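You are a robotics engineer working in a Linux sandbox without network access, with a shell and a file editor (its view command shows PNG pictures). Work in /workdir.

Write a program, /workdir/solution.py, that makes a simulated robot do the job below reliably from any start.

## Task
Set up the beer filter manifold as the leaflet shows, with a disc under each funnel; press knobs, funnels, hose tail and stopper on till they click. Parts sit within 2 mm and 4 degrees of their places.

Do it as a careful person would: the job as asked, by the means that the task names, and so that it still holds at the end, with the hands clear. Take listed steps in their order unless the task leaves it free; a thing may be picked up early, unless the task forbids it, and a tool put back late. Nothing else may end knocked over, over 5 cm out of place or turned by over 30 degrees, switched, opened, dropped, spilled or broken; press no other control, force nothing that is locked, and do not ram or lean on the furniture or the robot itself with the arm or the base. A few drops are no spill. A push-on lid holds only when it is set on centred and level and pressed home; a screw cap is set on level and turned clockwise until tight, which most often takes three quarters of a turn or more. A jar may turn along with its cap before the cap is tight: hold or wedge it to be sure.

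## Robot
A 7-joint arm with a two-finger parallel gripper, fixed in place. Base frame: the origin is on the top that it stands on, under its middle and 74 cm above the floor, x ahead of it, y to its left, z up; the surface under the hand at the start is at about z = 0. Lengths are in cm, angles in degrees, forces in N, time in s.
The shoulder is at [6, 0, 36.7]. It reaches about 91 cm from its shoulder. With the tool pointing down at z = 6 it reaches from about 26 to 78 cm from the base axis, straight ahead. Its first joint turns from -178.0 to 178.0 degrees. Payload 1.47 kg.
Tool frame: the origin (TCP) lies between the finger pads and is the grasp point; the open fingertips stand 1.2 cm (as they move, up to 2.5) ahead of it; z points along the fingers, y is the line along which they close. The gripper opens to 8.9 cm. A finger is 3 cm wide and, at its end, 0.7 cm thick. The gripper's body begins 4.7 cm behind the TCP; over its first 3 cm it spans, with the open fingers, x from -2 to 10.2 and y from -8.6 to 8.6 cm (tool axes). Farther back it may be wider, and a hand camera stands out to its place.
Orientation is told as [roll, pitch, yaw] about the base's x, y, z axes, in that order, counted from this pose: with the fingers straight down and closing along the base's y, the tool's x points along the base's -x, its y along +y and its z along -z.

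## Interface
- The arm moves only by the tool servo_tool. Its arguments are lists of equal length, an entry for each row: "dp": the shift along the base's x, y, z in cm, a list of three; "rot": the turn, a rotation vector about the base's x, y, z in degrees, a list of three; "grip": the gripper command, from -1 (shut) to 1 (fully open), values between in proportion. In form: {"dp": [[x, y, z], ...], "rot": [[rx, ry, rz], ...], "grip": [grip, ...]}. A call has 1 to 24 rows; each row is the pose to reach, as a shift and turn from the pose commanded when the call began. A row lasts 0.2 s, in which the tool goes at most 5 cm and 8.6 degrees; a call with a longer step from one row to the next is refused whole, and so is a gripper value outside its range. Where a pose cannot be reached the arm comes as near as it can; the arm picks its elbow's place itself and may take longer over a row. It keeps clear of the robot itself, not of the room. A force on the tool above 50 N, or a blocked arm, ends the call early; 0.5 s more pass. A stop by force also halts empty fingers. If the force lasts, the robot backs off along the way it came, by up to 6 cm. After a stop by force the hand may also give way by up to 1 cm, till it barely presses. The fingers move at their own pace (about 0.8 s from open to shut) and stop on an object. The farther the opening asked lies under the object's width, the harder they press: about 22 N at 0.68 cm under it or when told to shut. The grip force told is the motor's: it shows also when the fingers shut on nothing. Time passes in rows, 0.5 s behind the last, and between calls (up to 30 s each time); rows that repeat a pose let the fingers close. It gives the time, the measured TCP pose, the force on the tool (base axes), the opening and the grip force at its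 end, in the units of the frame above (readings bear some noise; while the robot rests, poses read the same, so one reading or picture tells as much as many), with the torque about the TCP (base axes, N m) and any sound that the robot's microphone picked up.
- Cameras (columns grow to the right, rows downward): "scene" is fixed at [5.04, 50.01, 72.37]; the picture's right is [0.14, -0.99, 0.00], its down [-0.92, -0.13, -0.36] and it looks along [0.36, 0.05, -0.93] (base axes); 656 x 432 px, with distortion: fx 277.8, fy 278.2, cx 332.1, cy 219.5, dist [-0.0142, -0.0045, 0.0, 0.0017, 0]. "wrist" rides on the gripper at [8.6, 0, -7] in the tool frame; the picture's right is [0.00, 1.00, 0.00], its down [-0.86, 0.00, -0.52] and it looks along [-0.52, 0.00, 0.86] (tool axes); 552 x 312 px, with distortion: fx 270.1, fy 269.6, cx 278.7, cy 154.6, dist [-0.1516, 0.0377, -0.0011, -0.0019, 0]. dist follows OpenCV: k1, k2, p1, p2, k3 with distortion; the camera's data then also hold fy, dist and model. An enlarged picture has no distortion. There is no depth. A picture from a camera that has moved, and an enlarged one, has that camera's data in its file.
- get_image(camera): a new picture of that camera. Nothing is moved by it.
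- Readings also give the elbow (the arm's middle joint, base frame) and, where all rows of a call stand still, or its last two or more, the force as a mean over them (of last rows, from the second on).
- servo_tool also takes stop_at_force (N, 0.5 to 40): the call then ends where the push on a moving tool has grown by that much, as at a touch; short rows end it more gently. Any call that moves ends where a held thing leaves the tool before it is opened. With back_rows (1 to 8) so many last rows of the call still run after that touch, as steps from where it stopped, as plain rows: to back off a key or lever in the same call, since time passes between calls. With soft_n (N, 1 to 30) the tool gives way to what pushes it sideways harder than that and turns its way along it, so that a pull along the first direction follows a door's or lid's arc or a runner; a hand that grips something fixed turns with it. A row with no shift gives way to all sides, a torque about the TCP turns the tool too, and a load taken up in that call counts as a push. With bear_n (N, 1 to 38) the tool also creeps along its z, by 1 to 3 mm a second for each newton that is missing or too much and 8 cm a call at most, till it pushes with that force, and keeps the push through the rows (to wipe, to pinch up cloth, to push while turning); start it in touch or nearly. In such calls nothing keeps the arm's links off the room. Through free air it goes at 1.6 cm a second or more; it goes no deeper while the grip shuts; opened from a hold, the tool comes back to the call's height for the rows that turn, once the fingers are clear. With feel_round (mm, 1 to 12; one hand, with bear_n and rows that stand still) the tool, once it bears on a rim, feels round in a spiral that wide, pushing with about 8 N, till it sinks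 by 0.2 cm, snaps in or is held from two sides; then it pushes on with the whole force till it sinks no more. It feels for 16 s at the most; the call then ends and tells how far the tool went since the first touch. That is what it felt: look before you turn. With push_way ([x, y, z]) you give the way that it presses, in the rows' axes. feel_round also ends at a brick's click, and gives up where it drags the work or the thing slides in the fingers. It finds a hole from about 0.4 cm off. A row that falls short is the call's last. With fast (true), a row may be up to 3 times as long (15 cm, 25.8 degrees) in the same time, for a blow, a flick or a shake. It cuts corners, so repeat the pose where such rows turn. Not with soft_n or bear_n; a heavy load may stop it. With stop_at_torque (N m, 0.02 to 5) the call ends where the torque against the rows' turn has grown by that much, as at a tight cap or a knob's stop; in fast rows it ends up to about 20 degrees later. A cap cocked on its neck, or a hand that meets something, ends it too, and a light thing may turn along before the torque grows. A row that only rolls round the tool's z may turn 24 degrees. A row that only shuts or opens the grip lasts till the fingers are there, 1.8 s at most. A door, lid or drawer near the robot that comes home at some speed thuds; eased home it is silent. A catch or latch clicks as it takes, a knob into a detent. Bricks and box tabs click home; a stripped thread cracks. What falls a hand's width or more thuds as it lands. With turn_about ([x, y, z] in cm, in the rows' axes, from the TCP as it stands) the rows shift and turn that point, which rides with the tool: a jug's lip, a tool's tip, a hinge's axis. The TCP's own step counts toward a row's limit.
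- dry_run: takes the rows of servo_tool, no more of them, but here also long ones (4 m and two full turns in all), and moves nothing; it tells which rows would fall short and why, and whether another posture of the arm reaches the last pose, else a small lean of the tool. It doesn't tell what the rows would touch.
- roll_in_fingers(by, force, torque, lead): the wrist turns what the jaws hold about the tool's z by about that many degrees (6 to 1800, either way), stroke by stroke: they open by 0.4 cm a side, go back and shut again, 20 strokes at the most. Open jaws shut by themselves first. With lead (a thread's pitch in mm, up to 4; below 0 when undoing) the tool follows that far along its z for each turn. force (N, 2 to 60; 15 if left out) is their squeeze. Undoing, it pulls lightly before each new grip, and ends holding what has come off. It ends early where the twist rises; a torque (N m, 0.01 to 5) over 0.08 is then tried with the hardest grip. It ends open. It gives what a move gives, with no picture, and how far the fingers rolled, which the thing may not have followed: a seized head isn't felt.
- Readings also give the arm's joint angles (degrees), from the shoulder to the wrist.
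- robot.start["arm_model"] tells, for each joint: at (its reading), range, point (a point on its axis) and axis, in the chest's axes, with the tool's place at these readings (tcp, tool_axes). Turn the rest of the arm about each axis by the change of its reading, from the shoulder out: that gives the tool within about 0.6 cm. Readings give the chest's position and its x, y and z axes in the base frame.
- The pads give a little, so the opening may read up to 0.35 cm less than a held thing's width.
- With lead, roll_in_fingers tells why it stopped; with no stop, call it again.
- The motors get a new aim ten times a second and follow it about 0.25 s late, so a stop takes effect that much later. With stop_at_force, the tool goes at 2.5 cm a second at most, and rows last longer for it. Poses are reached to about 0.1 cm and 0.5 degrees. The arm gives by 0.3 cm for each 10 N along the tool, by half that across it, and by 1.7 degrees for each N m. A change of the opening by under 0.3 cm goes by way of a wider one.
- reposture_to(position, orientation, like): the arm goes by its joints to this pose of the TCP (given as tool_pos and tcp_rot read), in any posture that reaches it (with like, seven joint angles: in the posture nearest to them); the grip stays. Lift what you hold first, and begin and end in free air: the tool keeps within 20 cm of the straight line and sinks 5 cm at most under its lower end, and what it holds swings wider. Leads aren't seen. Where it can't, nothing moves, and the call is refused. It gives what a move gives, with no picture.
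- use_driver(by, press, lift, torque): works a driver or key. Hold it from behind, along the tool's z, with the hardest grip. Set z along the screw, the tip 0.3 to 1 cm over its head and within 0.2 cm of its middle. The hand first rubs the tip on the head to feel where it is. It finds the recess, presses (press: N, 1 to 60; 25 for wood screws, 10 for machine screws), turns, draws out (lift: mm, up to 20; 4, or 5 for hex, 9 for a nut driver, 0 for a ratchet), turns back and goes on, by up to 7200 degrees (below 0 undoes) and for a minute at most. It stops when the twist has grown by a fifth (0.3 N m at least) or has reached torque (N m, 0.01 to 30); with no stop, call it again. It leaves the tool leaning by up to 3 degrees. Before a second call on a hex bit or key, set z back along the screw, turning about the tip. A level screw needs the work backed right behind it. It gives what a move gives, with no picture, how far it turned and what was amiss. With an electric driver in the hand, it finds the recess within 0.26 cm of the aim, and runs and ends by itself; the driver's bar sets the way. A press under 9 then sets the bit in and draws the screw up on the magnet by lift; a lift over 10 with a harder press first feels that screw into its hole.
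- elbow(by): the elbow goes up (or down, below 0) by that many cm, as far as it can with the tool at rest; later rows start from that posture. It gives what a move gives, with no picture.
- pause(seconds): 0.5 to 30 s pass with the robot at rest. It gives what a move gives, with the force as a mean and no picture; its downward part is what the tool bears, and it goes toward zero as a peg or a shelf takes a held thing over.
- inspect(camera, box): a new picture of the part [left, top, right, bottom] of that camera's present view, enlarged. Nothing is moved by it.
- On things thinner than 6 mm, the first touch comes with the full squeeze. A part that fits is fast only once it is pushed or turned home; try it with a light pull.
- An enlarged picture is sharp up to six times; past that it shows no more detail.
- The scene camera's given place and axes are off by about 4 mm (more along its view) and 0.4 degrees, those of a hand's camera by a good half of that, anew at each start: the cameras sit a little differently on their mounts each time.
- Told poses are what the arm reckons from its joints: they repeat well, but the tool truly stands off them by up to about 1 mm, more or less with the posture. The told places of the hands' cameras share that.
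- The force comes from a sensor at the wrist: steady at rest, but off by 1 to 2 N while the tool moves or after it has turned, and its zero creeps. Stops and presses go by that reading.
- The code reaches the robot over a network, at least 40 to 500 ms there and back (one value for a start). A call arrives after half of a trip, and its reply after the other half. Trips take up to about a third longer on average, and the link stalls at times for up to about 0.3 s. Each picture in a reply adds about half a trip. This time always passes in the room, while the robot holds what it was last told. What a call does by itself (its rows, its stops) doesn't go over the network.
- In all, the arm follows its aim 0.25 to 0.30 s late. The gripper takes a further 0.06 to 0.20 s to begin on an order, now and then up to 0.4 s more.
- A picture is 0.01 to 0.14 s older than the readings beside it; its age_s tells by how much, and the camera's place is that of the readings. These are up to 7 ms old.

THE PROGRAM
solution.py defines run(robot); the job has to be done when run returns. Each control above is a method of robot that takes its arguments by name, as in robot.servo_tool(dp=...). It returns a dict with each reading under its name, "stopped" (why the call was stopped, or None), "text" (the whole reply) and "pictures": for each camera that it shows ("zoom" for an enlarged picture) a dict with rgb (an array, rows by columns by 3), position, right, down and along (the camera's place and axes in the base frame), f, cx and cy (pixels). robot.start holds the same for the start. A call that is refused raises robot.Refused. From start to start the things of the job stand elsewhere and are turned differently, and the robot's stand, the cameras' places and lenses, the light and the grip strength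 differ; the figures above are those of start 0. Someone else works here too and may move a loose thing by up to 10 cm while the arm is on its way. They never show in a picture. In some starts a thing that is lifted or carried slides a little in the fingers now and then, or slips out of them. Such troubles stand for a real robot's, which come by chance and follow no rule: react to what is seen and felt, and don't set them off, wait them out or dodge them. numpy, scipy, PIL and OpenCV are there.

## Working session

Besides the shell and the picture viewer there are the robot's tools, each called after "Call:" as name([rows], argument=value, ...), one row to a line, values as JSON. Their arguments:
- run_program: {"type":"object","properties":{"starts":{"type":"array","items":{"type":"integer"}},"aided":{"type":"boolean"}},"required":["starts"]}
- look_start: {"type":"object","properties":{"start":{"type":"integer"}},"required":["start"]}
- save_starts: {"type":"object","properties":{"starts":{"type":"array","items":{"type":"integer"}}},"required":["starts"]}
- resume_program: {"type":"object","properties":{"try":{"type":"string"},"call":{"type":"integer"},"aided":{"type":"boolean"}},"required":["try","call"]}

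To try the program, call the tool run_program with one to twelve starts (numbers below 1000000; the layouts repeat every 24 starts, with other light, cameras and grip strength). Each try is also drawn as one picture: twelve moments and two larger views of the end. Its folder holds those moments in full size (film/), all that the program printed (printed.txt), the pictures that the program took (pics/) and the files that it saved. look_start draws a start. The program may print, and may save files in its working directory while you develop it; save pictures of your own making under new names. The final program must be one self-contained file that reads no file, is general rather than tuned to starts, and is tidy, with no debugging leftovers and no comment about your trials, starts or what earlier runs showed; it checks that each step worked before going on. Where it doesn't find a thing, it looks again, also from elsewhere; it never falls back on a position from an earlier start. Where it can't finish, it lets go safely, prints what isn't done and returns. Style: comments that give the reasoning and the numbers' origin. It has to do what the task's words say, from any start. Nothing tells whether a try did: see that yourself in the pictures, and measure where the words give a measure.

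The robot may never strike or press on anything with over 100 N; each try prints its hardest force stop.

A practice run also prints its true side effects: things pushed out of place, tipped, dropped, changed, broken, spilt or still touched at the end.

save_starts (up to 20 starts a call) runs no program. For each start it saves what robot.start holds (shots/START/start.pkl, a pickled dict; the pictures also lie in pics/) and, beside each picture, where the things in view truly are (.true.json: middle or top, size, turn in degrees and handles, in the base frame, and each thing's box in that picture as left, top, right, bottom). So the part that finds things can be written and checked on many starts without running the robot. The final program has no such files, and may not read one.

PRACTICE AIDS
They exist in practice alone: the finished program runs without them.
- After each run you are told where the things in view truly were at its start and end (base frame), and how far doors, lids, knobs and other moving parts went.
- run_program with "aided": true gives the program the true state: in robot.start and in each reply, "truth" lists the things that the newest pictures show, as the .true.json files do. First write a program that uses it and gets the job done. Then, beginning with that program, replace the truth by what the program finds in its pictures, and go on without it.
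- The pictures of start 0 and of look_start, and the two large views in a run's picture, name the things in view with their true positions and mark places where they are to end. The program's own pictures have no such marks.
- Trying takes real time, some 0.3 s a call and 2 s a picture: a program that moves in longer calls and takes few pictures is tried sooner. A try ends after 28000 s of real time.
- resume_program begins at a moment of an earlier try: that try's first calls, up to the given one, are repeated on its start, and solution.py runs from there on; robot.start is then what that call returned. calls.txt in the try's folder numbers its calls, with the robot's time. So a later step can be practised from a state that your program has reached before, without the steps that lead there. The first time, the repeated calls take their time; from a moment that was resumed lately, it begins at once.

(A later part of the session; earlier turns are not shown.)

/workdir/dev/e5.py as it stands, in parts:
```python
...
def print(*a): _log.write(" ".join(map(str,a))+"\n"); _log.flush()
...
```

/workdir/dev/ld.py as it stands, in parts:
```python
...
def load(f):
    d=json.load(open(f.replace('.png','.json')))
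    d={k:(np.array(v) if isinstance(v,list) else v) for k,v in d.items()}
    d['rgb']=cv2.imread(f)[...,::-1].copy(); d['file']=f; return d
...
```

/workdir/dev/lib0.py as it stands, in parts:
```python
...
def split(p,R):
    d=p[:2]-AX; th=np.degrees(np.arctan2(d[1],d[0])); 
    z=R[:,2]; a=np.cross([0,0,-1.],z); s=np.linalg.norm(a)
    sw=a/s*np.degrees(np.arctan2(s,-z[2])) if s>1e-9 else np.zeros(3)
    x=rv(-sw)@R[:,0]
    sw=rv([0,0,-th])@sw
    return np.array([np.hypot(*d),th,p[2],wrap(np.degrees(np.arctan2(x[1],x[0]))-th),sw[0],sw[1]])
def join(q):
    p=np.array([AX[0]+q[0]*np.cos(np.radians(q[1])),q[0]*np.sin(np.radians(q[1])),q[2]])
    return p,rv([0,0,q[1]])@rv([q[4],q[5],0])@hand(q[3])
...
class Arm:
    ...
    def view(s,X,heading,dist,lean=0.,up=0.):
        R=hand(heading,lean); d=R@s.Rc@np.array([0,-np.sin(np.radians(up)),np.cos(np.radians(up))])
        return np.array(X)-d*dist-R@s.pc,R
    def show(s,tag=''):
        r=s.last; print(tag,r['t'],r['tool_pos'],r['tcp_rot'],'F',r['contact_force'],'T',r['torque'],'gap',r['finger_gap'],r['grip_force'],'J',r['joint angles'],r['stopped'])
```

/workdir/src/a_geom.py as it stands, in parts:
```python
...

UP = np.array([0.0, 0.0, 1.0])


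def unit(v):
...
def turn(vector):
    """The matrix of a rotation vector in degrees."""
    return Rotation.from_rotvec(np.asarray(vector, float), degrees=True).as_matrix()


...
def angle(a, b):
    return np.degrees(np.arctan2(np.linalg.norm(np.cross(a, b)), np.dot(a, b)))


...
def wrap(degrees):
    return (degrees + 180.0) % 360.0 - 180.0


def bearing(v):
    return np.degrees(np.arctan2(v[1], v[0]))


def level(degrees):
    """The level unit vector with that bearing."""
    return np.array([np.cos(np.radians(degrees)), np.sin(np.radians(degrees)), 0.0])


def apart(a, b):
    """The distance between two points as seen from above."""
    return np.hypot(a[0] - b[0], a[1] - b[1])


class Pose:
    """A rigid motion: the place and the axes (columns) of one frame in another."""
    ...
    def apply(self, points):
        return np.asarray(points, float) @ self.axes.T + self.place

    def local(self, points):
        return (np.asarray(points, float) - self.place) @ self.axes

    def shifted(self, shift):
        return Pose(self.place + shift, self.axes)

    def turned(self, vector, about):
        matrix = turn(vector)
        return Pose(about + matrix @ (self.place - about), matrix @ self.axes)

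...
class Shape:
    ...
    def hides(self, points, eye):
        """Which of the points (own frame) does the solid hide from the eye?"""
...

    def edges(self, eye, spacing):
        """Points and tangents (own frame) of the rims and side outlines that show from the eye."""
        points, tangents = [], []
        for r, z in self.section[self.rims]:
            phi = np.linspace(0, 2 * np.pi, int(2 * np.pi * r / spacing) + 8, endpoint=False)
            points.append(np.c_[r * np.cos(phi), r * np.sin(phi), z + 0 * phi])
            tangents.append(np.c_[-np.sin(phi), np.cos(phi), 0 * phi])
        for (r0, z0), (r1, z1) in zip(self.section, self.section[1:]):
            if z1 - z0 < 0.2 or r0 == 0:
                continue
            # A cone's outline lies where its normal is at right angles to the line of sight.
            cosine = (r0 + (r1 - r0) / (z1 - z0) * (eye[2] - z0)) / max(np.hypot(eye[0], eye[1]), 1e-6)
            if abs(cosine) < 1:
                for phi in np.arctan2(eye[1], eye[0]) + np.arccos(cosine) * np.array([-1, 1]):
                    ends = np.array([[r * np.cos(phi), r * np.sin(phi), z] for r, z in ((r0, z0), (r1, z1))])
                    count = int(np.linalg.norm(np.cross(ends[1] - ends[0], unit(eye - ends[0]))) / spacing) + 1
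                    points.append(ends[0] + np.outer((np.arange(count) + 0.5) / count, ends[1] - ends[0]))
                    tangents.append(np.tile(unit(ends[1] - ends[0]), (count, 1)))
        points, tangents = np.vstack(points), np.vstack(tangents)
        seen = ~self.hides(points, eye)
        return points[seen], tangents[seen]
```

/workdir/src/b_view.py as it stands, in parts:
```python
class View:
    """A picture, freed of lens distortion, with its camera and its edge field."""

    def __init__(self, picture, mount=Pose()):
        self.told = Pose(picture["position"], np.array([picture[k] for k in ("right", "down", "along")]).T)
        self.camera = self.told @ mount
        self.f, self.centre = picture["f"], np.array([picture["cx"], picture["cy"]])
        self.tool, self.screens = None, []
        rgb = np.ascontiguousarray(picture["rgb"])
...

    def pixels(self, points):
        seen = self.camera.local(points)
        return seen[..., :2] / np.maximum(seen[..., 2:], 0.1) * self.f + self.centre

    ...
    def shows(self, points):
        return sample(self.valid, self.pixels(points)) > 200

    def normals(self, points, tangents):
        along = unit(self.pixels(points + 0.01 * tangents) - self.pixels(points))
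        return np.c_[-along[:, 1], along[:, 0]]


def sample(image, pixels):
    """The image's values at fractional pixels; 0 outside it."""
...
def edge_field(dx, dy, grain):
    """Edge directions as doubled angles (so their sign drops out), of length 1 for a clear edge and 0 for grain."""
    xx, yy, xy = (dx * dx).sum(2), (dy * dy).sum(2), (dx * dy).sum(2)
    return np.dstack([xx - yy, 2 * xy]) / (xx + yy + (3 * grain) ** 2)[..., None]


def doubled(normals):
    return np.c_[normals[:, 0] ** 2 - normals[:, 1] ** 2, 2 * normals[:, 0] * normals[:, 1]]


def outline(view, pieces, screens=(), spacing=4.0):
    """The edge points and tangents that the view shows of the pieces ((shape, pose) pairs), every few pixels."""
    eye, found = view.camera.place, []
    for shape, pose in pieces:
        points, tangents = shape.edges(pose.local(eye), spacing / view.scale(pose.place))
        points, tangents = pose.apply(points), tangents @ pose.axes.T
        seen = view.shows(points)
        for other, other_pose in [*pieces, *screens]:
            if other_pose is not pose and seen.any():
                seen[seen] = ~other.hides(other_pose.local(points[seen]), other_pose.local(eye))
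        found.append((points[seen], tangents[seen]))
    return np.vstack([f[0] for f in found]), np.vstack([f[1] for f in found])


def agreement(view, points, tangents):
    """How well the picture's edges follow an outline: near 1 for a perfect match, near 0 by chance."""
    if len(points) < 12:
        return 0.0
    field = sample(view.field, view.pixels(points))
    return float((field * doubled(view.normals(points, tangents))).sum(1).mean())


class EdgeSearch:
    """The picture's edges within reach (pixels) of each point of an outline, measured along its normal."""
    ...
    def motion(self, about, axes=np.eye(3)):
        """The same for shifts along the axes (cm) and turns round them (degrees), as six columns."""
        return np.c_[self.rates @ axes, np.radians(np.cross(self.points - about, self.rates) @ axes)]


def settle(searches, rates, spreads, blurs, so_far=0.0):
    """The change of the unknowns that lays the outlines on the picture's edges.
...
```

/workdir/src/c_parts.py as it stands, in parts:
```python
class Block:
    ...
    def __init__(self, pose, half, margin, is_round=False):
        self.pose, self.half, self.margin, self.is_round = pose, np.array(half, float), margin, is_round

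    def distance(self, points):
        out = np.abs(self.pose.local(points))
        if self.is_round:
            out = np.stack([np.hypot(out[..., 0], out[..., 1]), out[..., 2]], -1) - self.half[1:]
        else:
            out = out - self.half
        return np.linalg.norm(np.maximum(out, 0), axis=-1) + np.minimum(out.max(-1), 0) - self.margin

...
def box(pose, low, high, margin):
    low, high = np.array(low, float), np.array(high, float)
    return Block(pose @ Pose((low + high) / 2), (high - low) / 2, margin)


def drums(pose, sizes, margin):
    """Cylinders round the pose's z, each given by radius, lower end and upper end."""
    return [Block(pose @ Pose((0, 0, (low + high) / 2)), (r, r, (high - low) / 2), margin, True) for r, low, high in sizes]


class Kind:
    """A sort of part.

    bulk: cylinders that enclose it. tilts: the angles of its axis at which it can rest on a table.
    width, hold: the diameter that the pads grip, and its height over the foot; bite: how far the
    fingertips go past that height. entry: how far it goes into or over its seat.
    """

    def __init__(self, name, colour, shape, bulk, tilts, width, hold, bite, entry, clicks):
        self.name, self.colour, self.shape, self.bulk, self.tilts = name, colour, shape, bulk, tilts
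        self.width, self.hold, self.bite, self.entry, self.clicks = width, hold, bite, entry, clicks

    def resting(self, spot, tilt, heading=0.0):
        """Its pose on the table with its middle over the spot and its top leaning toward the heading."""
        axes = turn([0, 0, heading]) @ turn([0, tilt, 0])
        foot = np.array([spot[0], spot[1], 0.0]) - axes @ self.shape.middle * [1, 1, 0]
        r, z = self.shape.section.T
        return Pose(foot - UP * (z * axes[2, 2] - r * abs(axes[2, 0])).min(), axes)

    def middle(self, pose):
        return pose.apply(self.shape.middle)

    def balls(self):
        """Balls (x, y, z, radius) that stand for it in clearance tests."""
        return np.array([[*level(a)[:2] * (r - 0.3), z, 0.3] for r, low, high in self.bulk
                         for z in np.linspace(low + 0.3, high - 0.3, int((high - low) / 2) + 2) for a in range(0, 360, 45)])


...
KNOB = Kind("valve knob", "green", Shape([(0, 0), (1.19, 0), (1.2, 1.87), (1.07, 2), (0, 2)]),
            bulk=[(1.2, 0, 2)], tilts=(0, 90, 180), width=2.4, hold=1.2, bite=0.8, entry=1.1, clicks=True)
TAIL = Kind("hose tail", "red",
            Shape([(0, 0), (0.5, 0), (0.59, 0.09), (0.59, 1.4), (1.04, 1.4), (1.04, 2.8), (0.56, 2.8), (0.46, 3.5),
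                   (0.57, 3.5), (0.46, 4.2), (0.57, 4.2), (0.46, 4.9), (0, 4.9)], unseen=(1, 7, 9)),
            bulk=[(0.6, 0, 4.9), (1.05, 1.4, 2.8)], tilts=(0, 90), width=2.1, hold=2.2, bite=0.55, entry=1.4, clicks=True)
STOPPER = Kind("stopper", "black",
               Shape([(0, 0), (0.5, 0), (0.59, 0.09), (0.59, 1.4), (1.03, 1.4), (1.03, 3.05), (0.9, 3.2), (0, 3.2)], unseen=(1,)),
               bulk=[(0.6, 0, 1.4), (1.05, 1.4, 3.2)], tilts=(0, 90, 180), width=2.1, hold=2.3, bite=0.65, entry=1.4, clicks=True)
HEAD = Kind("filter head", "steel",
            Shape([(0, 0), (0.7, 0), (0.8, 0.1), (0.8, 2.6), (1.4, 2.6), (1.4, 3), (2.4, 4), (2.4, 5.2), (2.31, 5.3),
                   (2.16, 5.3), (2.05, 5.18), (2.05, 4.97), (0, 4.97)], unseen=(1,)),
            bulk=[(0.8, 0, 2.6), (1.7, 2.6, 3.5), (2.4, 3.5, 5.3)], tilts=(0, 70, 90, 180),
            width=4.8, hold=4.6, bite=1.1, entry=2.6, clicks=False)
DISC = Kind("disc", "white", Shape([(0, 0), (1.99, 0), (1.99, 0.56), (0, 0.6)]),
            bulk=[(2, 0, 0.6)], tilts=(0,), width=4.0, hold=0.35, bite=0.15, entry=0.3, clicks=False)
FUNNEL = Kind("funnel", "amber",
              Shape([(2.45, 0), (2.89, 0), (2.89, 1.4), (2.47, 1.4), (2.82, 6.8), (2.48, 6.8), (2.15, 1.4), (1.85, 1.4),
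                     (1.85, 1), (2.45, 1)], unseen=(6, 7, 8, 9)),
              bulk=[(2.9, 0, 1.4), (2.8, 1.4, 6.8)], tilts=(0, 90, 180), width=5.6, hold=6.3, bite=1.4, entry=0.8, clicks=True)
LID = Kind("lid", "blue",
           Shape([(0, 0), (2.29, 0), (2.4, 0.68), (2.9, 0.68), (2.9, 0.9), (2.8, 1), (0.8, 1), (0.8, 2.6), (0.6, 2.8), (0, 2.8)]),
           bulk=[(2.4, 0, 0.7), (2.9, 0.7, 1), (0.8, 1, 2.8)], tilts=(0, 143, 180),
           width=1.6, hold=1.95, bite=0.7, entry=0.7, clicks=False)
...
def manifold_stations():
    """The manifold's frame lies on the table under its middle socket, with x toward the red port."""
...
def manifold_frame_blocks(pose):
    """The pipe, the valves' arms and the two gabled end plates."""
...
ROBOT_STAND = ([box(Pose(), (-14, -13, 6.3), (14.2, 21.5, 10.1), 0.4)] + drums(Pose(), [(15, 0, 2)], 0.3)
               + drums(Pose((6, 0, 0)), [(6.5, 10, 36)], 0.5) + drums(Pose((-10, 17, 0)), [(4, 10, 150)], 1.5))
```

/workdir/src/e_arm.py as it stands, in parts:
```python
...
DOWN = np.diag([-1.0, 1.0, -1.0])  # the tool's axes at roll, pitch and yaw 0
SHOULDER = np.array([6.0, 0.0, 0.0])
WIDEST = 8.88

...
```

View /workdir/dev/s.png

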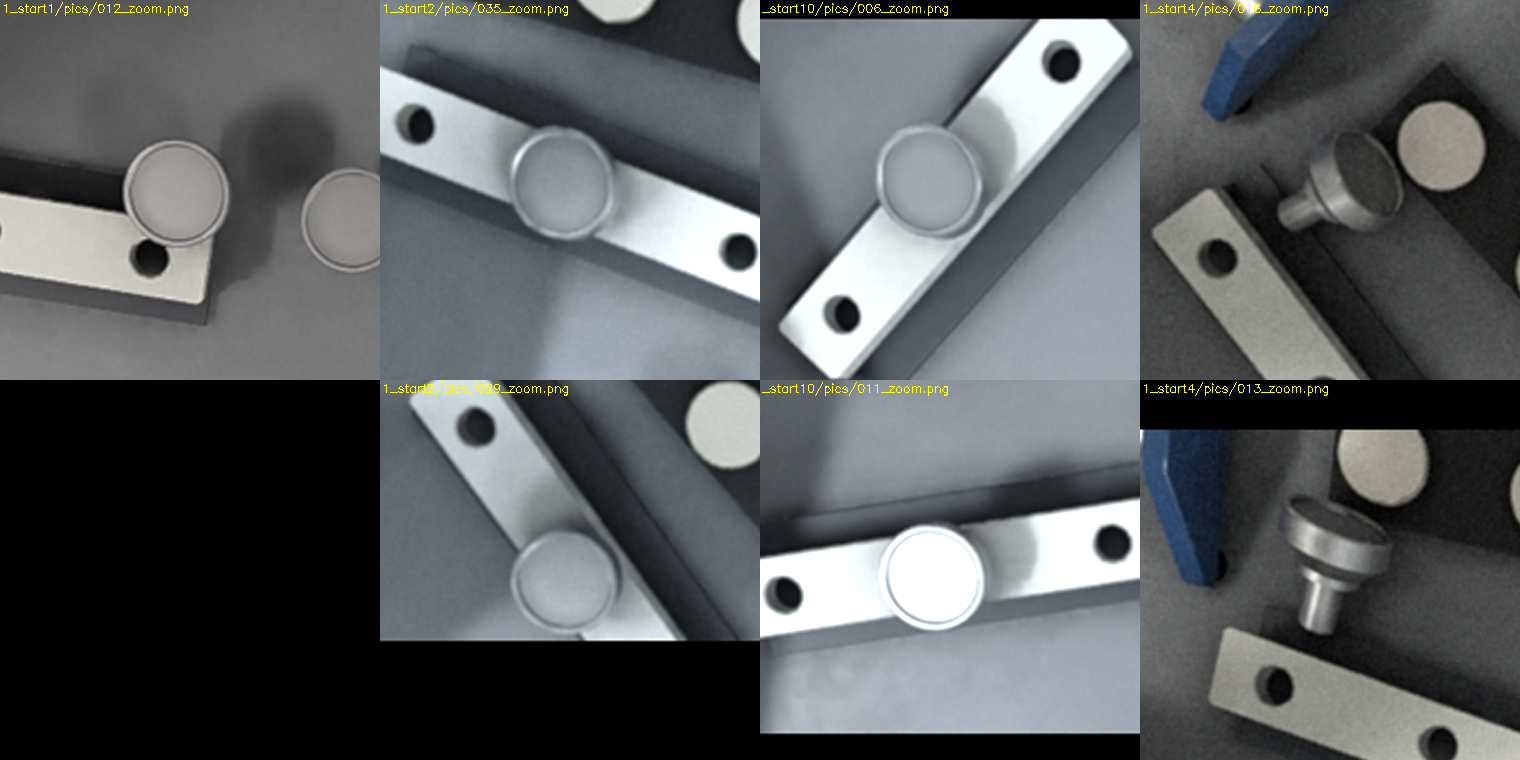

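```bash
cd /workdir; cat > dev/off.py <<'E'
"""offline helpers: exec the src files and load survey views"""
import sys,glob,json,os,time
sys.path.insert(0,'/workdir/dev'); from ld import load
for _f in sorted(glob.glob('/workdir/src/[a-d]*.py')): exec(compile(open(_f).read(),_f,'exec'))
def rundir(s): return '/workdir/runs/010_start0' if s==0 else f'/workdir/runs/011_start{s}'
def pics(s): return [load(f) for f in sorted(glob.glob(rundir(s)+'/pics/*_zoom.png'))]
def truth(s):
    T={}
    for f in glob.glob(f'/workdir/shots/{s}/pics/*true.json'):
        for t in json.load(open(f))['things']: T[(t['name'],tuple(t['centre']))]=t
    return list(T.values())
def draw(view,pts,col=(0,255,0),im=None,k=2,gain=1.3):
    if im is None: im=np.ascontiguousarray(cv2.resize(np.clip(view.rgb[...,::-1]*gain,0,255).astype(np.uint8),None,fx=k,fy=k,interpolation=cv2.INTER_CUBIC))
    for u in view.pixels(pts): cv2.circle(im,(int((u[0]+.5)*k*16-8),int((u[1]+.5)*k*16-8)),10,col,-1,cv2.LINE_AA,4)
    return im
E
python - <<'E'
exec(open('/workdir/dev/off.py').read())
for s in range(12):
    V=[View(p) for p in pics(s)]; T=truth(s)
    allp=np.vstack([v.rgb[::6,::6].reshape(-1,3) for v in V]); allp=allp[allp.min(1)>25]
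    wb=np.median(allp/allp.mean(1,keepdims=True),0)
    out={}
    for t in T:
        c=np.array(t['centre']); off={'valve knob':[0,0,1],'funnel lid':[1.8,0,-.4],'sintered disc':[0,0,.3],'filter funnel':[2.65,0,3.4],'filter head':[0,0,2.3]}.get(t['name'])
        if off is None: continue
        for v in V:
            X=(c+off)[None]
            if v.shows(X)[0]:
                r=sample(v.rgb,v.pixels(X))[0]/wb
                h,sa,va=cv2.cvtColor(r[None,None].astype(np.float32)/255,cv2.COLOR_RGB2HSV)[0,0]
                out.setdefault(t['name'],[]).append((h,sa,va*255))
    print(s,wb.round(2),'g%.1f'%np.median([v.grain for v in V]),'med%d'%np.median(allp),'|'.join('%s h%d-%d s%.2f-%.2f v%d-%d'%(k[-4:],*np.percentile(np.array(a),[10,90],axis=0).T.ravel()) if k[-4:] not in('disc','head') else '%s s%.2f v%d-%d'%(k[-4:],np.median(np.array(a)[:,1]),*np.percentile(np.array(a)[:,2],[10,90])) for k,a in sorted(out.items())), sorted({t['name'] for t in T}-set(out)-{'filter manifold'}))
E
```

```text
0 [0.93 1.02 1.06] g0.8 med93 nnel h31-269 s0.10-0.41 v69-110|head s0.02 v92-146| lid h218-220 s0.64-0.72 v108-125|disc s0.11 v138-189|knob h132-133 s0.58-0.60 v92-99 []
1 [1. 1. 1.] g0.3 med83 nnel h33-33 s0.38-0.51 v89-104|head s0.02 v95-121| lid h219-221 s0.60-0.72 v89-106|disc s0.11 v114-139|knob h126-131 s0.37-0.58 v81-101 []
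2 [0.93 1.   1.06] g0.4 med106 nnel h31-33 s0.34-0.45 v122-132|head s0.02 v119-162| lid h219-221 s0.61-0.71 v77-99|disc s0.12 v159-176|knob h130-132 s0.39-0.57 v104-141 []
3 [0.99 1.   1.02] g0.5 med90 nnel h22-34 s0.17-0.39 v62-95|head s0.02 v80-127| lid h219-221 s0.63-0.71 v107-115|disc s0.10 v159-168|knob h129-131 s0.50-0.56 v57-97 []
4 [1.   1.01 1.  ] g0.7 med84 nnel h33-34 s0.37-0.45 v93-117|head s0.01 v55-131| lid h219-222 s0.58-0.71 v87-107|disc s0.11 v107-139|knob h129-130 s0.49-0.56 v84-98 []
5 [1.05 0.99 0.96] g0.4 med89 nnel h32-34 s0.28-0.46 v92-107|head s0.02 v104-154| lid h220-220 s0.66-0.70 v90-115|disc s0.10 v125-168|knob h129-130 s0.49-0.56 v92-99 []
6 [1.01 1.01 0.98] g0.4 med81 nnel h32-33 s0.37-0.45 v76-97|head s0.03 v83-124| lid h220-221 s0.65-0.72 v68-90|disc s0.11 v115-159|knob h129-131 s0.50-0.58 v75-85 []
7 [1.04 1.   0.96] g0.3 med88 nnel h32-34 s0.27-0.52 v102-108|head s0.03 v83-129| lid h220-220 s0.66-0.71 v60-109|disc s0.11 v115-155|knob h129-130 s0.49-0.56 v90-109 []
8 [1.   1.01 1.  ] g0.5 med94 nnel h32-33 s0.31-0.33 v81-107|head s0.02 v87-165| lid h219-222 s0.55-0.70 v91-143|disc s0.10 v128-163|knob h129-131 s0.51-0.56 v97-107 []
9 [0.98 1.01 1.01] g0.6 med108 nnel h31-34 s0.28-0.44 v120-137|head s0.02 v107-154| lid h219-220 s0.65-0.71 v82-121|disc s0.11 v146-189|knob h130-131 s0.52-0.56 v111-117 []
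10 [0.95 1.   1.05] g0.3 med102 nnel h26-304 s0.02-0.18 v50-102|head s0.02 v105-168| lid h219-221 s0.61-0.70 v122-144|disc s0.11 v170-193|knob h129-131 s0.46-0.56 v104-116 []
11 [1.   1.02 0.98] g0.6 med96 nnel h32-34 s0.29-0.49 v114-124|head s0.03 v107-145| lid h219-222 s0.56-0.72 v96-121|disc s0.10 v152-173|knob h130-131 s0.41-0.57 v97-116 []
```

```bash
cd /workdir; python - <<'E'
exec(open('/workdir/dev/off.py').read())
ims=[]
for s in (0,4,10,5):
    V=[View(p) for p in pics(s)]
    allp=np.vstack([v.rgb[::6,::6].reshape(-1,3) for v in V]); allp=allp[allp.min(1)>25]
    wb=np.median(allp/allp.mean(1,keepdims=True),0)
    xs=np.arange(85,-15,-.4); ys=np.arange(78,-78,-.4)
    G=np.dstack([*np.meshgrid(xs,ys,indexing='ij'),np.full((len(xs),len(ys)),3.6)])
    S=0;W=0
    for v in V:
        u=v.pixels(G); w=(sample(v.valid,u)>200)*1.0
        S=S+sample((v.rgb/wb).astype(np.float32),u)*w[...,None]; W=W+w
    M=S/np.maximum(W,1)[...,None]
    warm=(M[...,0]-M[...,2])/np.maximum(M.max(2),1)
    a=np.clip(M[...,::-1]*1.4,0,255).astype(np.uint8)
    b=cv2.applyColorMap(np.clip((warm+.05)/.25*255,0,255).astype(np.uint8),cv2.COLORMAP_JET)
    ims.append(np.vstack([a,b]))
cv2.imwrite('dev/s.png',np.hstack(ims))
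E
```

```text
(no output)
```

View /workdir/dev/s.png

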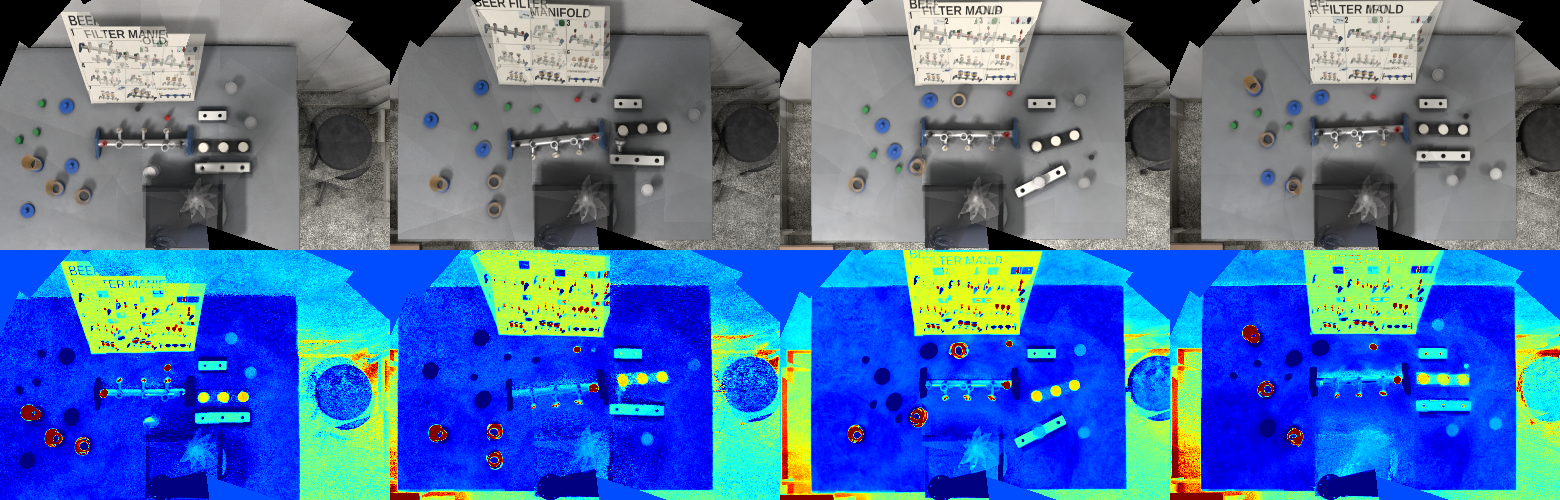

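```bash
cd /workdir; cat > dev/meas.py <<'E'
exec(open('/workdir/dev/off.py').read())
from scipy.optimize import minimize
def rect(P,hx,hy,n=14):
    t=np.linspace(-.85,.85,n); pts=[];tg=[]
    for s in (-1,1):
        pts+= [[a*hx,s*hy,0] for a in t]; tg+=[[1,0,0]]*n
        pts+= [[s*hx,a*hy,0] for a in t]; tg+=[[0,1,0]]*n
    return P.apply(pts),np.array(tg,float)@P.axes.T
def score(V,pts,tg,d,chan):
    tot=0;n=0
    for v in V:
        ok=v.shows(pts)
        if ok.sum()<3: continue
        u=v.pixels(pts[ok]); nr=v.normals(pts[ok],tg[ok]); c=v.pixels(pts.mean(0)[None])
        nr*=np.sign(((u-c)*nr).sum(1))[:,None]
        im=chan(v)
        tot+=np.tanh((sample(im,u-d*nr)-sample(im,u+d*nr))).sum(); n+=ok.sum()
    return tot/max(n,1)
def lum(v):
    if not hasattr(v,'l'): v.l=np.log(v.rgb.mean(2)+5).astype(np.float32)
    return v.l
def warm(v):
    if not hasattr(v,'w'): v.w=cv2.GaussianBlur(((v.rgb[...,0]-v.rgb[...,2])/(v.rgb.max(2)+5)*10).astype(np.float32),(0,0),1)
    return v.w
def opt(f,x0,steps):
    x=np.array(x0,float)
    for d in (8,4,2):
        r=minimize(lambda x:-f(x,d),x,method='Nelder-Mead',options=dict(initial_simplex=np.vstack([x,x+np.diag(steps)*d/4]),maxfev=700)); x=r.x
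    return x.round(2),round(-r.fun,2)
for s,big,small,leaf in ((0,(17.8,-11.5,90),(38.5,-7,90),(47,19,-2)),(5,(23,-31.5,90),(44,-27,90),(54,2,0)),(10,(13,-26.5,116),(44,-26.5,90),(54,2,0))):
    V=[View(p) for p in pics(s)]
    for g,dims in ((big,(10.3,1.6)),(small,(5.5,1.6))):
        print(s,opt(lambda x,d:score(V,*rect(Pose(x[:3],turn([0,0,x[3]])),x[4],x[5]),d,lum),[g[0],g[1],3.8,g[2],*dims],[.7,.7,.7,2,.3,.3]))
    def lf(x,d):
        P=Pose([x[0],x[1],0],turn([0,0,x[2]]))@Pose((0,0,0),turn([0,-x[3],0]))@Pose((x[4]/2,0,0))
        return score(V,*rect(P,x[4]/2,x[5]),d*2,warm)
    print(s,'leaf',opt(lf,[*leaf,55,32.5,21],[1,1,2,2,1,1]))
E
python dev/meas.py
```

```text
0 (array([ 18.26, -10.92,   3.98,  90.14,  11.05,   2.  ]), np.float64(0.69))
0 (array([38.94, -6.79,  3.14, 90.21,  5.56,  1.88]), np.float64(0.77))
0 leaf (array([47.88, 20.73, -0.08, 56.96, 30.24, 21.12]), np.float64(0.34))
5 (array([ 22.84, -31.12,   3.61,  89.7 ,  10.73,   1.91]), np.float64(0.74))
5 (array([ 43.85, -27.18,   2.51,  89.86,   5.59,   1.89]), np.float64(0.76))
5 leaf (array([ 5.220e+01,  7.400e-01, -5.000e-02,  5.937e+01,  3.658e+01,
        2.114e+01]), np.float64(0.63))
10 (array([ 12.56, -25.88,   3.26, 116.8 ,  10.84,   1.97]), np.float64(0.73))
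10 (array([ 43.88, -26.67,   2.53,  90.34,   5.59,   1.89]), np.float64(0.77))
10 leaf (array([51.92,  3.17,  0.2 , 59.45, 34.97, 21.12]), np.float64(0.69))
```

```bash
cd /workdir; python - <<'E'
import re
s=open('src/b_view.py').read()
a=s.index('class View:'); b=s.index('    def pixels(self')
new='''class Rig:
    """What is learnt about the hand's camera: how it truly sits against its told place, and its colour cast."""

    def __init__(self):
        self.error, self.cast = Pose(), np.ones(3, np.float32)


class View:
    """A picture, freed of lens distortion, with its camera and its edge field."""

    def __init__(self, picture, rig, screens=()):
        self.told = Pose(picture["position"], np.array([picture[k] for k in ("right", "down", "along")]).T)
        self.f, self.centre = picture["f"], np.array([picture["cx"], picture["cy"]])
        self.rig, self.screens, self.tints = rig, list(screens), {}
        rgb = np.ascontiguousarray(picture["rgb"])
        if picture.get("dist") is not None:
            lens = np.array([[self.f, 0, self.centre[0]], [0, picture["fy"], self.centre[1]], [0, 0, 1]])
            size = (np.array(rgb.shape[1::-1]) * 1.2).astype(int).tolist()
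            self.centre = self.centre * 1.2
            ideal = np.array([[self.f, 0, self.centre[0]], [0, self.f, self.centre[1]], [0, 0, 1]])
            maps = cv2.initUndistortRectifyMap(lens, np.array(picture["dist"], float), None, ideal, size, cv2.CV_32FC1)
            rgb = cv2.remap(np.maximum(rgb, 1), *maps, cv2.INTER_CUBIC)
        # A picture is pure black where it reaches beyond what the camera sees.
        self.valid = cv2.dilate(255 * (rgb.max(2) > 0).astype(np.uint8), np.ones((3, 3), np.uint8))
        self.valid = cv2.erode(self.valid, np.ones((11, 11), np.uint8), borderValue=0)
        self.picture = dict(picture, rgb=rgb, dist=None)
        self.rgb = cv2.GaussianBlur(rgb.astype(np.float32), (0, 0), 0.9)
        self.slopes = [cv2.Sobel(self.rgb, cv2.CV_32F, *order, scale=1 / 8) for order in ((1, 0), (0, 1))]
        # Most of a picture is bare table, so the lower slopes measure the grain.
        self.grain = max(np.percentile(np.linalg.norm(self.slopes[0], axis=2)[self.valid > 0], 35), 0.25)
        self.field = edge_field(*self.slopes, self.grain) * (self.valid > 0)[..., None]

    @property
    def camera(self):
        return self.told @ self.rig.error

    def reduced(self, point, scale):
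        """The same view with no more than about that many pixels to the centimetre at the point."""
        factor = scale / self.scale(point)
        if factor > 0.7:
            return self
        cx, cy = (self.centre + 0.5) * factor - 0.5
        rgb = cv2.resize(self.picture["rgb"], None, fx=factor, fy=factor, interpolation=cv2.INTER_AREA)
        return View(dict(self.picture, rgb=rgb, f=self.f * factor, cx=cx, cy=cy), self.rig, self.screens)

    def tint(self, colour):
        """1 where the picture has that colour, else 0. The table counts as neutral grey."""
        if colour not in self.tints:
            rgb = cv2.GaussianBlur(self.rgb, (0, 0), 0.8) / self.rig.cast
            hue, saturation, value = cv2.split(cv2.cvtColor(rgb, cv2.COLOR_RGB2HSV))
            middle, spread, least, most = COLOURS[colour]
            fits = (np.abs(wrap(hue - middle)) <= spread) & (saturation >= least) & (saturation <= most)
            if colour in ("black", "pale"):
                small = cv2.resize(np.clip(value, 0, 255).astype(np.uint8), None, fx=1 / 8, fy=1 / 8, interpolation=cv2.INTER_AREA)
                around = cv2.resize(cv2.medianBlur(small, 19), value.shape[::-1])
                fits &= value < 0.75 * around if colour == "black" else value > 1.2 * around
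            self.tints[colour] = (fits & (self.valid > 0)).astype(np.float32)
        return self.tints[colour]

'''
s=s[:a]+'''# Hue, its spread, and the least and most saturation, read from pictures balanced on the table.
COLOURS = {"green": (128, 30, 0.25, 1), "red": (2, 14, 0.4, 1), "blue": (217, 20, 0.35, 1), "amber": (33, 12, 0.22, 0.7),
           "cream": (40, 25, 0.085, 0.2), "pale": (50, 50, 0.035, 0.11), "steel": (0, 180, 0, 0.1), "black": (0, 180, 0, 0.3)}


'''+new+s[b:]
open('src/b_view.py','w').write(s)
s=open('src/c_parts.py').read()
s=s.replace('Kind("disc", "white"','Kind("disc", "cream"')
open('src/c_parts.py','w').write(s)
E
cat > src/d_see.py <<'E'
class Thing:
    """A loose part as last seen, and how well the pictures bore it out (0 to 1)."""

    def __init__(self, kind, pose, score):
        self.kind, self.pose, self.score = kind, pose, score
        self.middle, self.tilt = kind.middle(pose), angle(pose.axis, UP)

    def blocks(self, margin=0.3):
        return drums(self.pose, self.kind.bulk, margin)


def fit(views, pieces, pose, shifts, turns, reach, about=(0, 0, 0), screens=()):
    """Move a rigid group of pieces from the pose till its outline lies on the views' edges.

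    Shifts (cm) and turns (degrees) are how far it may be off along and round the base's axes;
    reach (cm) is how far edges are looked for. Returns the pose and the outline's agreement.
    """
    so_far, scale = np.zeros(6), max(view.scale(pose.apply(about)) for view in views)
    for pixels in (np.clip(reach * scale, 4, 40), np.clip(reach * scale / 3, 4, 12), 4):
        centre, group = pose.apply(about), [(shape, pose @ own) for shape, own in pieces]
        outlines = [(view, *outline(view, group, screens)) for view in views]
        searches = [EdgeSearch(*seen, np.round(pixels)) for seen in outlines if len(seen[1])]
        if not searches:
            return pose, 0.0
        rates = np.vstack([search.motion(centre) for search in searches])
        change = settle(searches, rates, [*shifts, *turns], np.geomspace(pixels / 2, 1, 4), so_far)
        pose, so_far = pose.turned(change[3:], centre).shifted(change[:3]), so_far + change
    return pose, match(views, [(shape, pose @ own) for shape, own in pieces], screens)


def match(views, pieces, screens=()):
    """The agreement of the pieces' outline over all the views."""
    outlines = [(view, *outline(view, pieces, screens)) for view in views]
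    count = sum(len(points) for _, points, _ in outlines)
    return sum(agreement(*seen) * len(seen[1]) for seen in outlines) / max(count, 1)


def colour_share(views, kind, pose, screens=()):
    """The share of the part's visible surface that has the colour of its kind."""
    points, hits = kind.shape.surface(), []
    for view in views:
        seen = pose.apply(points[~kind.shape.hides(points, pose.local(view.camera.place))])
        hits.append(sample(view.tint(kind.colour), view.pixels(seen[view.sees(seen, screens)])))
    hits = np.concatenate(hits)
    return hits.mean() if len(hits) else 0.0


def scan(view, kind, pose, reach, screens=()):
    """Slide the part over the table, within reach of the pose, to where its outline agrees best."""
    points, tangents = outline(view, [(kind.shape, pose)], screens, spacing=3.0)
    if len(points) < 20:
        return Thing(kind, pose, 0.0)
    steps = np.arange(-reach, reach + 0.01, 0.22)
    shifts = np.array([(x, y, 0) for x in steps for y in steps])
    field = sample(view.field, view.pixels(points + shifts[:, None]))
    scores = np.einsum("ijk,jk->i", field, doubled(view.normals(points, tangents))) / len(points)
    return Thing(kind, pose.shifted(shifts[scores.argmax()]), scores.max())


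def refine(views, guess, reach=0.4, screens=()):
    """The guess, fitted to those of the views that show it and scored by outline and colour."""
    kind = guess.kind
    views = [view for view in views if view.sees(guess.middle[None], screens)[0]]
    if not views:
        return Thing(kind, guess.pose, 0.0)
    lean = 1.0 if guess.tilt < 4 or guess.tilt > 176 else 12.0
    pose, score = fit(views, [(kind.shape, Pose())], guess.pose, [0.7] * 3, [lean] * 3, reach, kind.shape.middle, screens)
    # Half of the surface in its colour is enough: shadows, highlights and the funnel's collar take the rest.
    return Thing(kind, pose, score * min(1.0, colour_share(views, kind, pose, screens) / 0.45))


def attitudes(kind, spot, toppled):
    """The ways in which the part may rest at the spot: upright (also in a rack or on a pedestal), or toppled."""
    if not toppled:
        return [kind.resting(spot, 0).shifted(UP * rise) for rise in kind.rises]
    headings = {tilt: [0] if tilt == 180 else range(0, 360, 15) for tilt in kind.tilts[1:]}
    return [kind.resting(spot, tilt, heading) for tilt in headings for heading in headings[tilt]]


class Chart:
    """Pictures laid out as a map of the table, for things at a given height."""

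    CELL = 0.4
    GRID = np.dstack(np.meshgrid(np.arange(-24, 90, CELL), np.arange(-90, 90, CELL), [0.0], indexing="ij"))

    def __init__(self, views):
        self.views = views

    def layer(self, image_of, z):
        total, count = np.zeros((2, *self.GRID.shape[:2]), np.float32)
        for view in self.views:
            pixels = view.pixels(self.GRID + UP * z)
            total += sample(image_of(view), pixels)
            count += sample(view.valid, pixels) / np.float32(255)
        return total / np.maximum(count, 0.5)

    def colour(self, name, z, blur=0.4):
        return cv2.GaussianBlur(self.layer(lambda view: view.tint(name), z), (0, 0), blur / self.CELL)

    def best_pose(self, marks, headings):
        """The level pose that best lays marks (a layer, points, a weight) on their layers, and its score."""
        rows, columns = self.GRID.shape[:2]
        marks = [(np.pad(layer * weight / len(points), 100), points) for layer, points, weight in marks]
        best = (-9.0, None)
        for heading in headings:
            axes, total = turn([0, 0, heading]), np.zeros((rows, columns), np.float32)
            for layer, points in marks:
                for i, j in np.round(np.array(points) @ axes[:2, :2].T / self.CELL).astype(int) + 100:
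                    total += layer[i:i + rows, j:j + columns]
            if total.max() > best[0]:
                best = total.max(), Pose(self.GRID.reshape(-1, 3)[total.argmax()], axes)
        return best[1], best[0]

    def covered(self, blocks, z):
        return np.any([block.distance(self.GRID + UP * z) < 0 for block in blocks], axis=0)


def grid(xs, ys):
    return list(itertools.product(xs, ys))


def find_leaflet(chart):
    """The leaflet's frame: on the table at the middle of its lower edge, with x toward its back."""
    marks = [(chart.colour("cream", 0, 0.8), grid([-1], range(-18, 19, 6)), -1.0)]
    for up in (1, 12, 24):
        layer, x = chart.colour("cream", up * np.sin(LEAFLET_SLOPE), 0.8), up * np.cos(LEAFLET_SLOPE)
        marks += [(layer, grid([x], np.linspace(-20.2, 20.2, 7)), 1.0), (layer, grid([x], [-22, 22]), -0.3)]
    pose, score = chart.best_pose(marks, np.arange(-45, 45, 1.5))
    return pose if score > 1.2 else None


def find_manifold(chart):
    """A first guess from its two blue end plates and its red port."""
    blue = chart.colour("blue", 4.5)
    marks = [(blue, grid([-18.1, 18.1], range(-4, 5, 2)), 1.0), (blue, grid([-20.5, 20.5], [-3, 0, 3]), -0.5),
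             (chart.colour("red", 6.2, 0.6), [(15.5, 0)], 0.7)]
    return chart.best_pose(marks, np.arange(0, 360, 2.0))[0]


def find_racks(chart, known):
    """Blocks for the two white racks, as far as they show."""
    blocks = []
    for half, top in RACKS:
        layer, along = chart.colour("pale", top) * ~chart.covered(known + blocks, top - 1), np.linspace(0.6 - half, half - 0.6, 8)
        marks = [(layer, grid(along, [-1.4, 1.4]), 1.0), (layer, grid(along[::2], [-2.6, 2.6]), -0.5),
                 (layer, grid([-half - 0.7, half + 0.7], [-1, 1]), -0.3)]
        pose, score = chart.best_pose(marks, np.arange(0, 180, 2.0))
        if score > 0.35:
            blocks += [box(pose, (-half, -1.95, 0), (half, 1.95, top), 0.25), box(pose, (-half, -3.2, 0), (half, 3.2, 0.5), 0.1)]
    return blocks


def find_parts(chart, kind, count, known, toppled=False, near=None):
    """Up to that many parts of the kind, outside the known blocks; best first."""
    middle = kind.resting((0, 0), kind.tilts[1] if toppled and len(kind.tilts) > 1 else 0).apply(kind.shape.middle)
    z = middle[2] + (0 if toppled else np.mean(kind.rises))
    if kind is HEAD:
        # Steel is as grey as the table, so only its edges give it away. Carpet has far more of them.
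        edges = cv2.GaussianBlur(chart.layer(lambda view: np.linalg.norm(view.field, axis=2), z + 1), (0, 0), 1 / chart.CELL)
        signs = (edges > 0.3) & (cv2.blur(edges, (25, 25)) < 0.62)
    else:
        signs = chart.colour(kind.colour, z) > 0.4
    reach = np.linalg.norm(chart.GRID - SHOULDER, axis=2)
    signs &= (reach < 84) & ~chart.covered(known, z)
    if near is not None:
        signs &= np.linalg.norm(chart.GRID[..., :2] - near[:2], axis=2) < 16
    guesses, screens = [], [(block, block.pose) for block in known if block.opaque]
    for spot in np.unique(np.round(chart.GRID[signs] / 4), axis=0) * 4:
        views = [view for view in chart.views if view.sees((spot + UP * z)[None], screens)[0]]
        views.sort(key=lambda view: angle(spot - view.camera.place, view.camera.axis))
        for view in views[:1 if toppled else 2]:
            view = view.reduced(spot, 10)
            guesses += [scan(view, kind, pose, 2.8) for pose in attitudes(kind, spot, toppled)]
    guesses = [g for g in sorted(guesses, key=lambda g: -g.score) if g.score > 0.2 and is_free(g, known)]
    found, tried = [], []
    for guess in guesses:
        if len(tried) < 12 + 4 * count and not any(apart(guess.middle, t.middle) < 0.7 and angle(guess.pose.axis, t.pose.axis) < 20 for t in tried):
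            tried.append(guess)
            found.append(refine(chart.views, guess, screens=screens))
    best = []
    for thing in sorted(found, key=lambda t: -t.score):
        if is_free(thing, known + [block for other in best for block in other.blocks(0)]):
            best.append(thing)
    return best


def is_free(thing, blocks):
    return all(block.distance(thing.middle) > 0.3 * thing.kind.shape.radius - block.margin for block in blocks)
E
python - <<'E'
s=open('/workdir/src/b_view.py').read()
s=s.replace('''    def normals(self''','''    def sees(self, points, screens=()):
        """Which of the points show, with none of the screens ((shape, pose) pairs) in the way?"""
        seen, eye = self.shows(points), self.camera.place
        for shape, pose in [*self.screens, *screens]:
            if seen.any():
                seen[seen] = ~shape.hides(pose.local(points[seen]), pose.local(eye))
        return seen

    def normals(self''')
a=s.index('        seen = view.shows(points)\n        for other'); b=s.index('        found.append')
s=s[:a]+'        seen = view.sees(points, [other for other in [*pieces, *screens] if other[1] is not pose])\n'+s[b:]
open('/workdir/src/b_view.py','w').write(s)
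s=open('/workdir/src/a_geom.py').read()
s=s.replace('''    def edges(self, eye''','''    def surface(self):
        """Points (own frame) spread evenly over the surface."""
        rings = [a + (b - a) * t for a, b in zip(self.section, self.section[1:])
                 for t in np.arange(0.15, np.linalg.norm(b - a), 0.4) / np.linalg.norm(b - a)]
        return np.array([r * level(a) + z * UP for r, z in rings for a in np.arange(0, 360, 30 / max(r, 0.3))])

    def edges(self, eye''')
s=s.replace("UP = np.array([0.0, 0.0, 1.0])\n","UP = np.array([0.0, 0.0, 1.0])\nSHOULDER = np.array([6.0, 0.0, 0.0])  # the foot of the first joint's axis\n")
open('/workdir/src/a_geom.py','w').write(s)
s=open('/workdir/src/e_arm.py').read()
s=s.replace("SHOULDER = np.array([6.0, 0.0, 0.0])\n","")
open('/workdir/src/e_arm.py','w').write(s)
s=open('/workdir/src/c_parts.py').read()
s=s.replace("self.pose, self.half, self.margin, self.is_round = pose, np.array(half, float), margin, is_round\n","self.pose, self.half, self.margin, self.is_round = pose, np.array(half, float), margin, is_round\n        self.opaque = not is_round and self.half.max() > 12  # the big boxes, which hide things from the camera\n")
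s=s.replace("bulk, tilts, width","bulk, tilts, rises, width").replace("self.width, self.hold, self.bite, self.entry, self.clicks = width,","self.rises, self.width, self.hold, self.bite, self.entry, self.clicks = rises, width,")
s=s.replace("can rest on a table.\n","can rest on a table.\n    rises: the heights at which its foot may stand, on the table or in its rack.\n")
s=s.replace("tilts=(0, 90, 180), width=2.4","tilts=(0, 90, 180), rises=(0,), width=2.4").replace("tilts=(0, 90), width","tilts=(0, 90), rises=(0, 1), width").replace("tilts=(0, 90, 180), width=2.1","tilts=(0, 90, 180), rises=(0, 1), width=2.1")
s=s.replace("tilts=(0, 70, 90, 180),","tilts=(0, 65, 180), rises=(0, 1),").replace("tilts=(0,),","tilts=(0,), rises=(1.8, 0),").replace("tilts=(0, 90, 180), width=5.6","tilts=(0, 90, 180), rises=(0,), width=5.6").replace("tilts=(0, 143, 180),","tilts=(0, 143, 180), rises=(0,),")
s+='''
RACKS = ((10.8, 3.6), (5.6, 2.4))  # half the length, and the height, of the heads' rack and of the small one
LEAFLET_SLOPE = np.radians(59.5)


def leaflet_blocks(pose):
    """The leaflet (42 by 35 cm), and its prop behind it."""
    face = pose @ Pose(axes=turn([0, -np.degrees(LEAFLET_SLOPE), 0]))
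    return [box(face, (0, -21.1, -2), (35.5, 21.1, 0), 0.8), box(pose, (9, -21.1, 0), (24, 21.1, 15), 0.8),
            box(pose, (3, -21.1, 0), (24, 21.1, 5), 0.8)]
'''
open('/workdir/src/c_parts.py','w').write(s)
E
cat > dev/t1.py <<'E'
exec(open('/workdir/dev/off.py').read())
def getviews(s):
    rig=Rig(); V=[View(p,rig) for p in pics(s)]
    ring=np.array([SHOULDER+r*level(a) for r in range(22,50,2) for a in range(-90,91,2)])
    c=np.vstack([sample(v.rgb,v.pixels(ring[v.shows(ring)])) for v in V])
    rig.cast=np.median(c/c.mean(1,keepdims=True),0).astype(np.float32)
    return rig,V
if __name__=='__main__':
  ims=[]
  for s in map(int,sys.argv[1:]):
    t0=time.time(); rig,V=getviews(s); ch=Chart(V); T=truth(s)
    L=find_leaflet(ch); M=find_manifold(ch); st=manifold_stations()
    pieces=[p for x in st for p in x.pieces(Pose())]
    M2,sc=fit(V,pieces,M,[1,1,.3],[.2,.2,2],0.8)
    tm=[t for t in T if t['name']=='filter manifold'][0]
    known=ROBOT_STAND+leaflet_blocks(L)+manifold_frame_blocks(M2)+[b for x in st for b in x.blocks(M2)]
    R=find_racks(ch,known)
    print(s,'leaf',L.place[:2].round(1),round(bearing(L.axes[:,0]),1),'man',(M.place-M2.place)[:2].round(1),(M2.place-tm['centre'])[:2].round(2),round(wrap(bearing(M2.axes[:,0])-tm['yaw']),1),round(sc,2),'racks',[(b.pose.place[:2].round(1).tolist(),round(bearing(b.pose.axes[:,0]))) for b in R[::2]],round(time.time()-t0,1))
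    known+=R
    for kind,n in ((FUNNEL,3),(LID,3),(DISC,3),(KNOB,3),(TAIL,1),(HEAD,3),(STOPPER,1)):
        t0=time.time(); F=find_parts(ch,kind,n,known)
        def err(f):
            d=[np.linalg.norm(f.middle-t['centre']) for t in T if t['name'].endswith(kind.name)]
            return '%.1f'%min(d) if d and min(d)<2 else str(f.middle.round(0))
        print('   ',kind.name,' '.join('%.2f:%s'%(f.score,err(f)) for f in F[:n+2]),'%.1fs'%(time.time()-t0))
        for f in F[:n]:
            if f.score>.35: known+=f.blocks()
E
python dev/t1.py 0 2
```

```text
0 leaf [44.8 21.6] -1.5 man [ 0.5 -0.1] [-0.47 -0.05] 0.2 0.72 racks [([18.0, -10.8], 92), ([38.8, -6.8], 90)] 4.1
    funnel 0.90:0.5 0.89:0.7 0.88:0.7 0.19:[-20.  80.   3.] 0.01:[25. 63.  3.] 1.4s
    lid 0.87:0.7 0.86:0.8 0.86:0.3 0.06:[32. 37.  3.] 0.04:[26.  6.  1.] 1.6s
    disc 0.98:0.8 0.92:0.9 0.73:0.5 0.69:0.9 0.46:2.0 3.1s
    valve knob 0.86:0.4 0.86:0.9 0.85:0.3 0.9s
    hose tail 0.43:[38. 11.  2.] 0.25:[39. 11.  4.] 0.9s
    filter head 0.70:0.6 0.66:0.6 0.66:0.7 0.33:[11. 42.  3.] 0.33:[24. 61.  3.] 30.4s
    stopper 0.82:[42. 23.  2.] 0.27:[27. 31.  2.] 0.27:[33. 21.  2.] 6.9s
2 leaf [52.8 13.2] 0.0 man [ 0.5 -0.2] [0.45 0.18] -0.6 0.75 racks [([22.8, -20.0], 88), ([44.4, -17.2], 90)] 4.5
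    funnel 0.93:0.5 0.91:0.4 0.91:0.6 0.26:[-16.  71.   3.] 0.12:[-14.  67.   3.] 2.1s
    lid 0.93:0.5 0.91:0.6 0.90:0.5 0.14:[38. -4.  0.] 0.06:[22. 34.  1.] 1.5s
    disc 0.99:0.5 0.99:0.5 0.99:0.5 0.48:[-11.  85.   2.] 0.40:[-11.  87.   0.] 3.7s
    valve knob 0.91:0.5 0.91:0.6 0.86:0.5 0.8s
    hose tail 0.10:[42. -8.  3.] 0.8s
    filter head 0.80:0.4 0.73:0.5 0.64:[ 33. -11.   4.] 0.50:[ 34. -19.   3.] 0.38:[ 17. -34.   3.] 21.0s
    stopper 0.91:[ 50. -15.   2.] 0.53:[ 13. -54.   2.] 0.24:[27. 12.  2.] 4.7s
```

```bash
cd /workdir; cat > dev/t2.py <<'E'
exec(open('/workdir/dev/t1.py').read().split("if __name__")[0])
def patch(v,X,pieces,half=4,size=250):
    u=v.pixels(np.array(X)[None])[0]; r=half*v.scale(X); k=size/2/r
    M=np.array([[k,0,size/2-u[0]*k],[0,k,size/2-u[1]*k]])
    im=np.clip(cv2.warpAffine(v.picture['rgb'][...,::-1],M,(size,size),flags=cv2.INTER_CUBIC)*1.5,0,255).astype(np.uint8)
    if pieces:
        for p in v.pixels(outline(v,pieces)[0]): cv2.circle(im,tuple(((p*k+M[:,2])*16).astype(int).tolist()),14,(0,255,0),-1,cv2.LINE_AA,4)
    return im
def grid_sheet(ims,cols,out='/workdir/dev/s.png'):
    ims=ims+[ims[0]*0]*(-len(ims)%cols)
    cv2.imwrite(out,np.vstack([np.hstack(ims[i:i+cols]) for i in range(0,len(ims),cols)]))
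if __name__=='__main__':
  ims=[]
  for s in range(12):
    rig,V=getviews(s); ch=Chart(V)
    L=find_leaflet(ch); M=find_manifold(ch); st=manifold_stations()
    known=ROBOT_STAND+leaflet_blocks(L)+manifold_frame_blocks(M)+[b for x in st for b in x.blocks(M)]
    F=find_parts(ch,TAIL,1,known)
    if not F: print(s,'none'); continue
    f=F[0]; vs=[v for v in V if v.sees(f.middle[None])[0]]
    print(s,f.pose.place.round(1),round(f.score,2),round(match(vs,[(TAIL.shape,f.pose)]),2),round(colour_share(vs,TAIL,f.pose),2),len(vs), np.median(np.vstack([sample(cv2.cvtColor(v.rgb/rig.cast,cv2.COLOR_RGB2HSV),v.pixels(f.middle[None])) for v in vs]),0).round(2))
    ims.append(patch(vs[0],f.middle,[(TAIL.shape,f.pose)]))
  grid_sheet(ims,6)
E
python dev/t2.py
```

```text
0 [37.9 10.8 -0.3] 0.43 0.43 0.76 2 [  2.44   0.72 125.34]
1 [46.3 12.1  1.1] 0.76 0.76 0.83 3 [  2.66   0.74 123.52]
2 [42.4 -8.1  0.9] 0.1 0.14 0.31 5 [ 2.    0.3  98.56]
3 [ 34.8 -67.9  -0.1] 0.57 0.57 0.93 1 [  2.72   0.85 105.2 ]
4 [45.4  3.2  0.4] 0.7 0.7 0.79 4 [  2.55   0.75 122.48]
5 [46.5 -3.1  0.3] 0.67 0.67 0.79 5 [  2.53   0.76 125.6 ]
6 [ 29.9 -28.9  -1.1] 0.24 0.24 0.59 5 [  2.57   0.66 105.7 ]
7 [ 52.4 -12.5  -0. ] 0.41 0.41 0.92 3 [  2.94   0.76 130.72]
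8 [ 29.6 -17.4  -0.1] 0.68 0.68 0.85 2 [ 2.83  0.83 71.48]
9 [44.6 11.4  0.9] 0.77 0.77 0.82 3 [  2.49   0.73 157.64]
10 [ 47.8 -13.5   1. ] 0.85 0.85 0.82 3 [  2.47   0.75 138.15]
11 [ 40.1 -28.8   0.6] 0.63 0.63 0.8 3 [  2.31   0.73 102.66]
```

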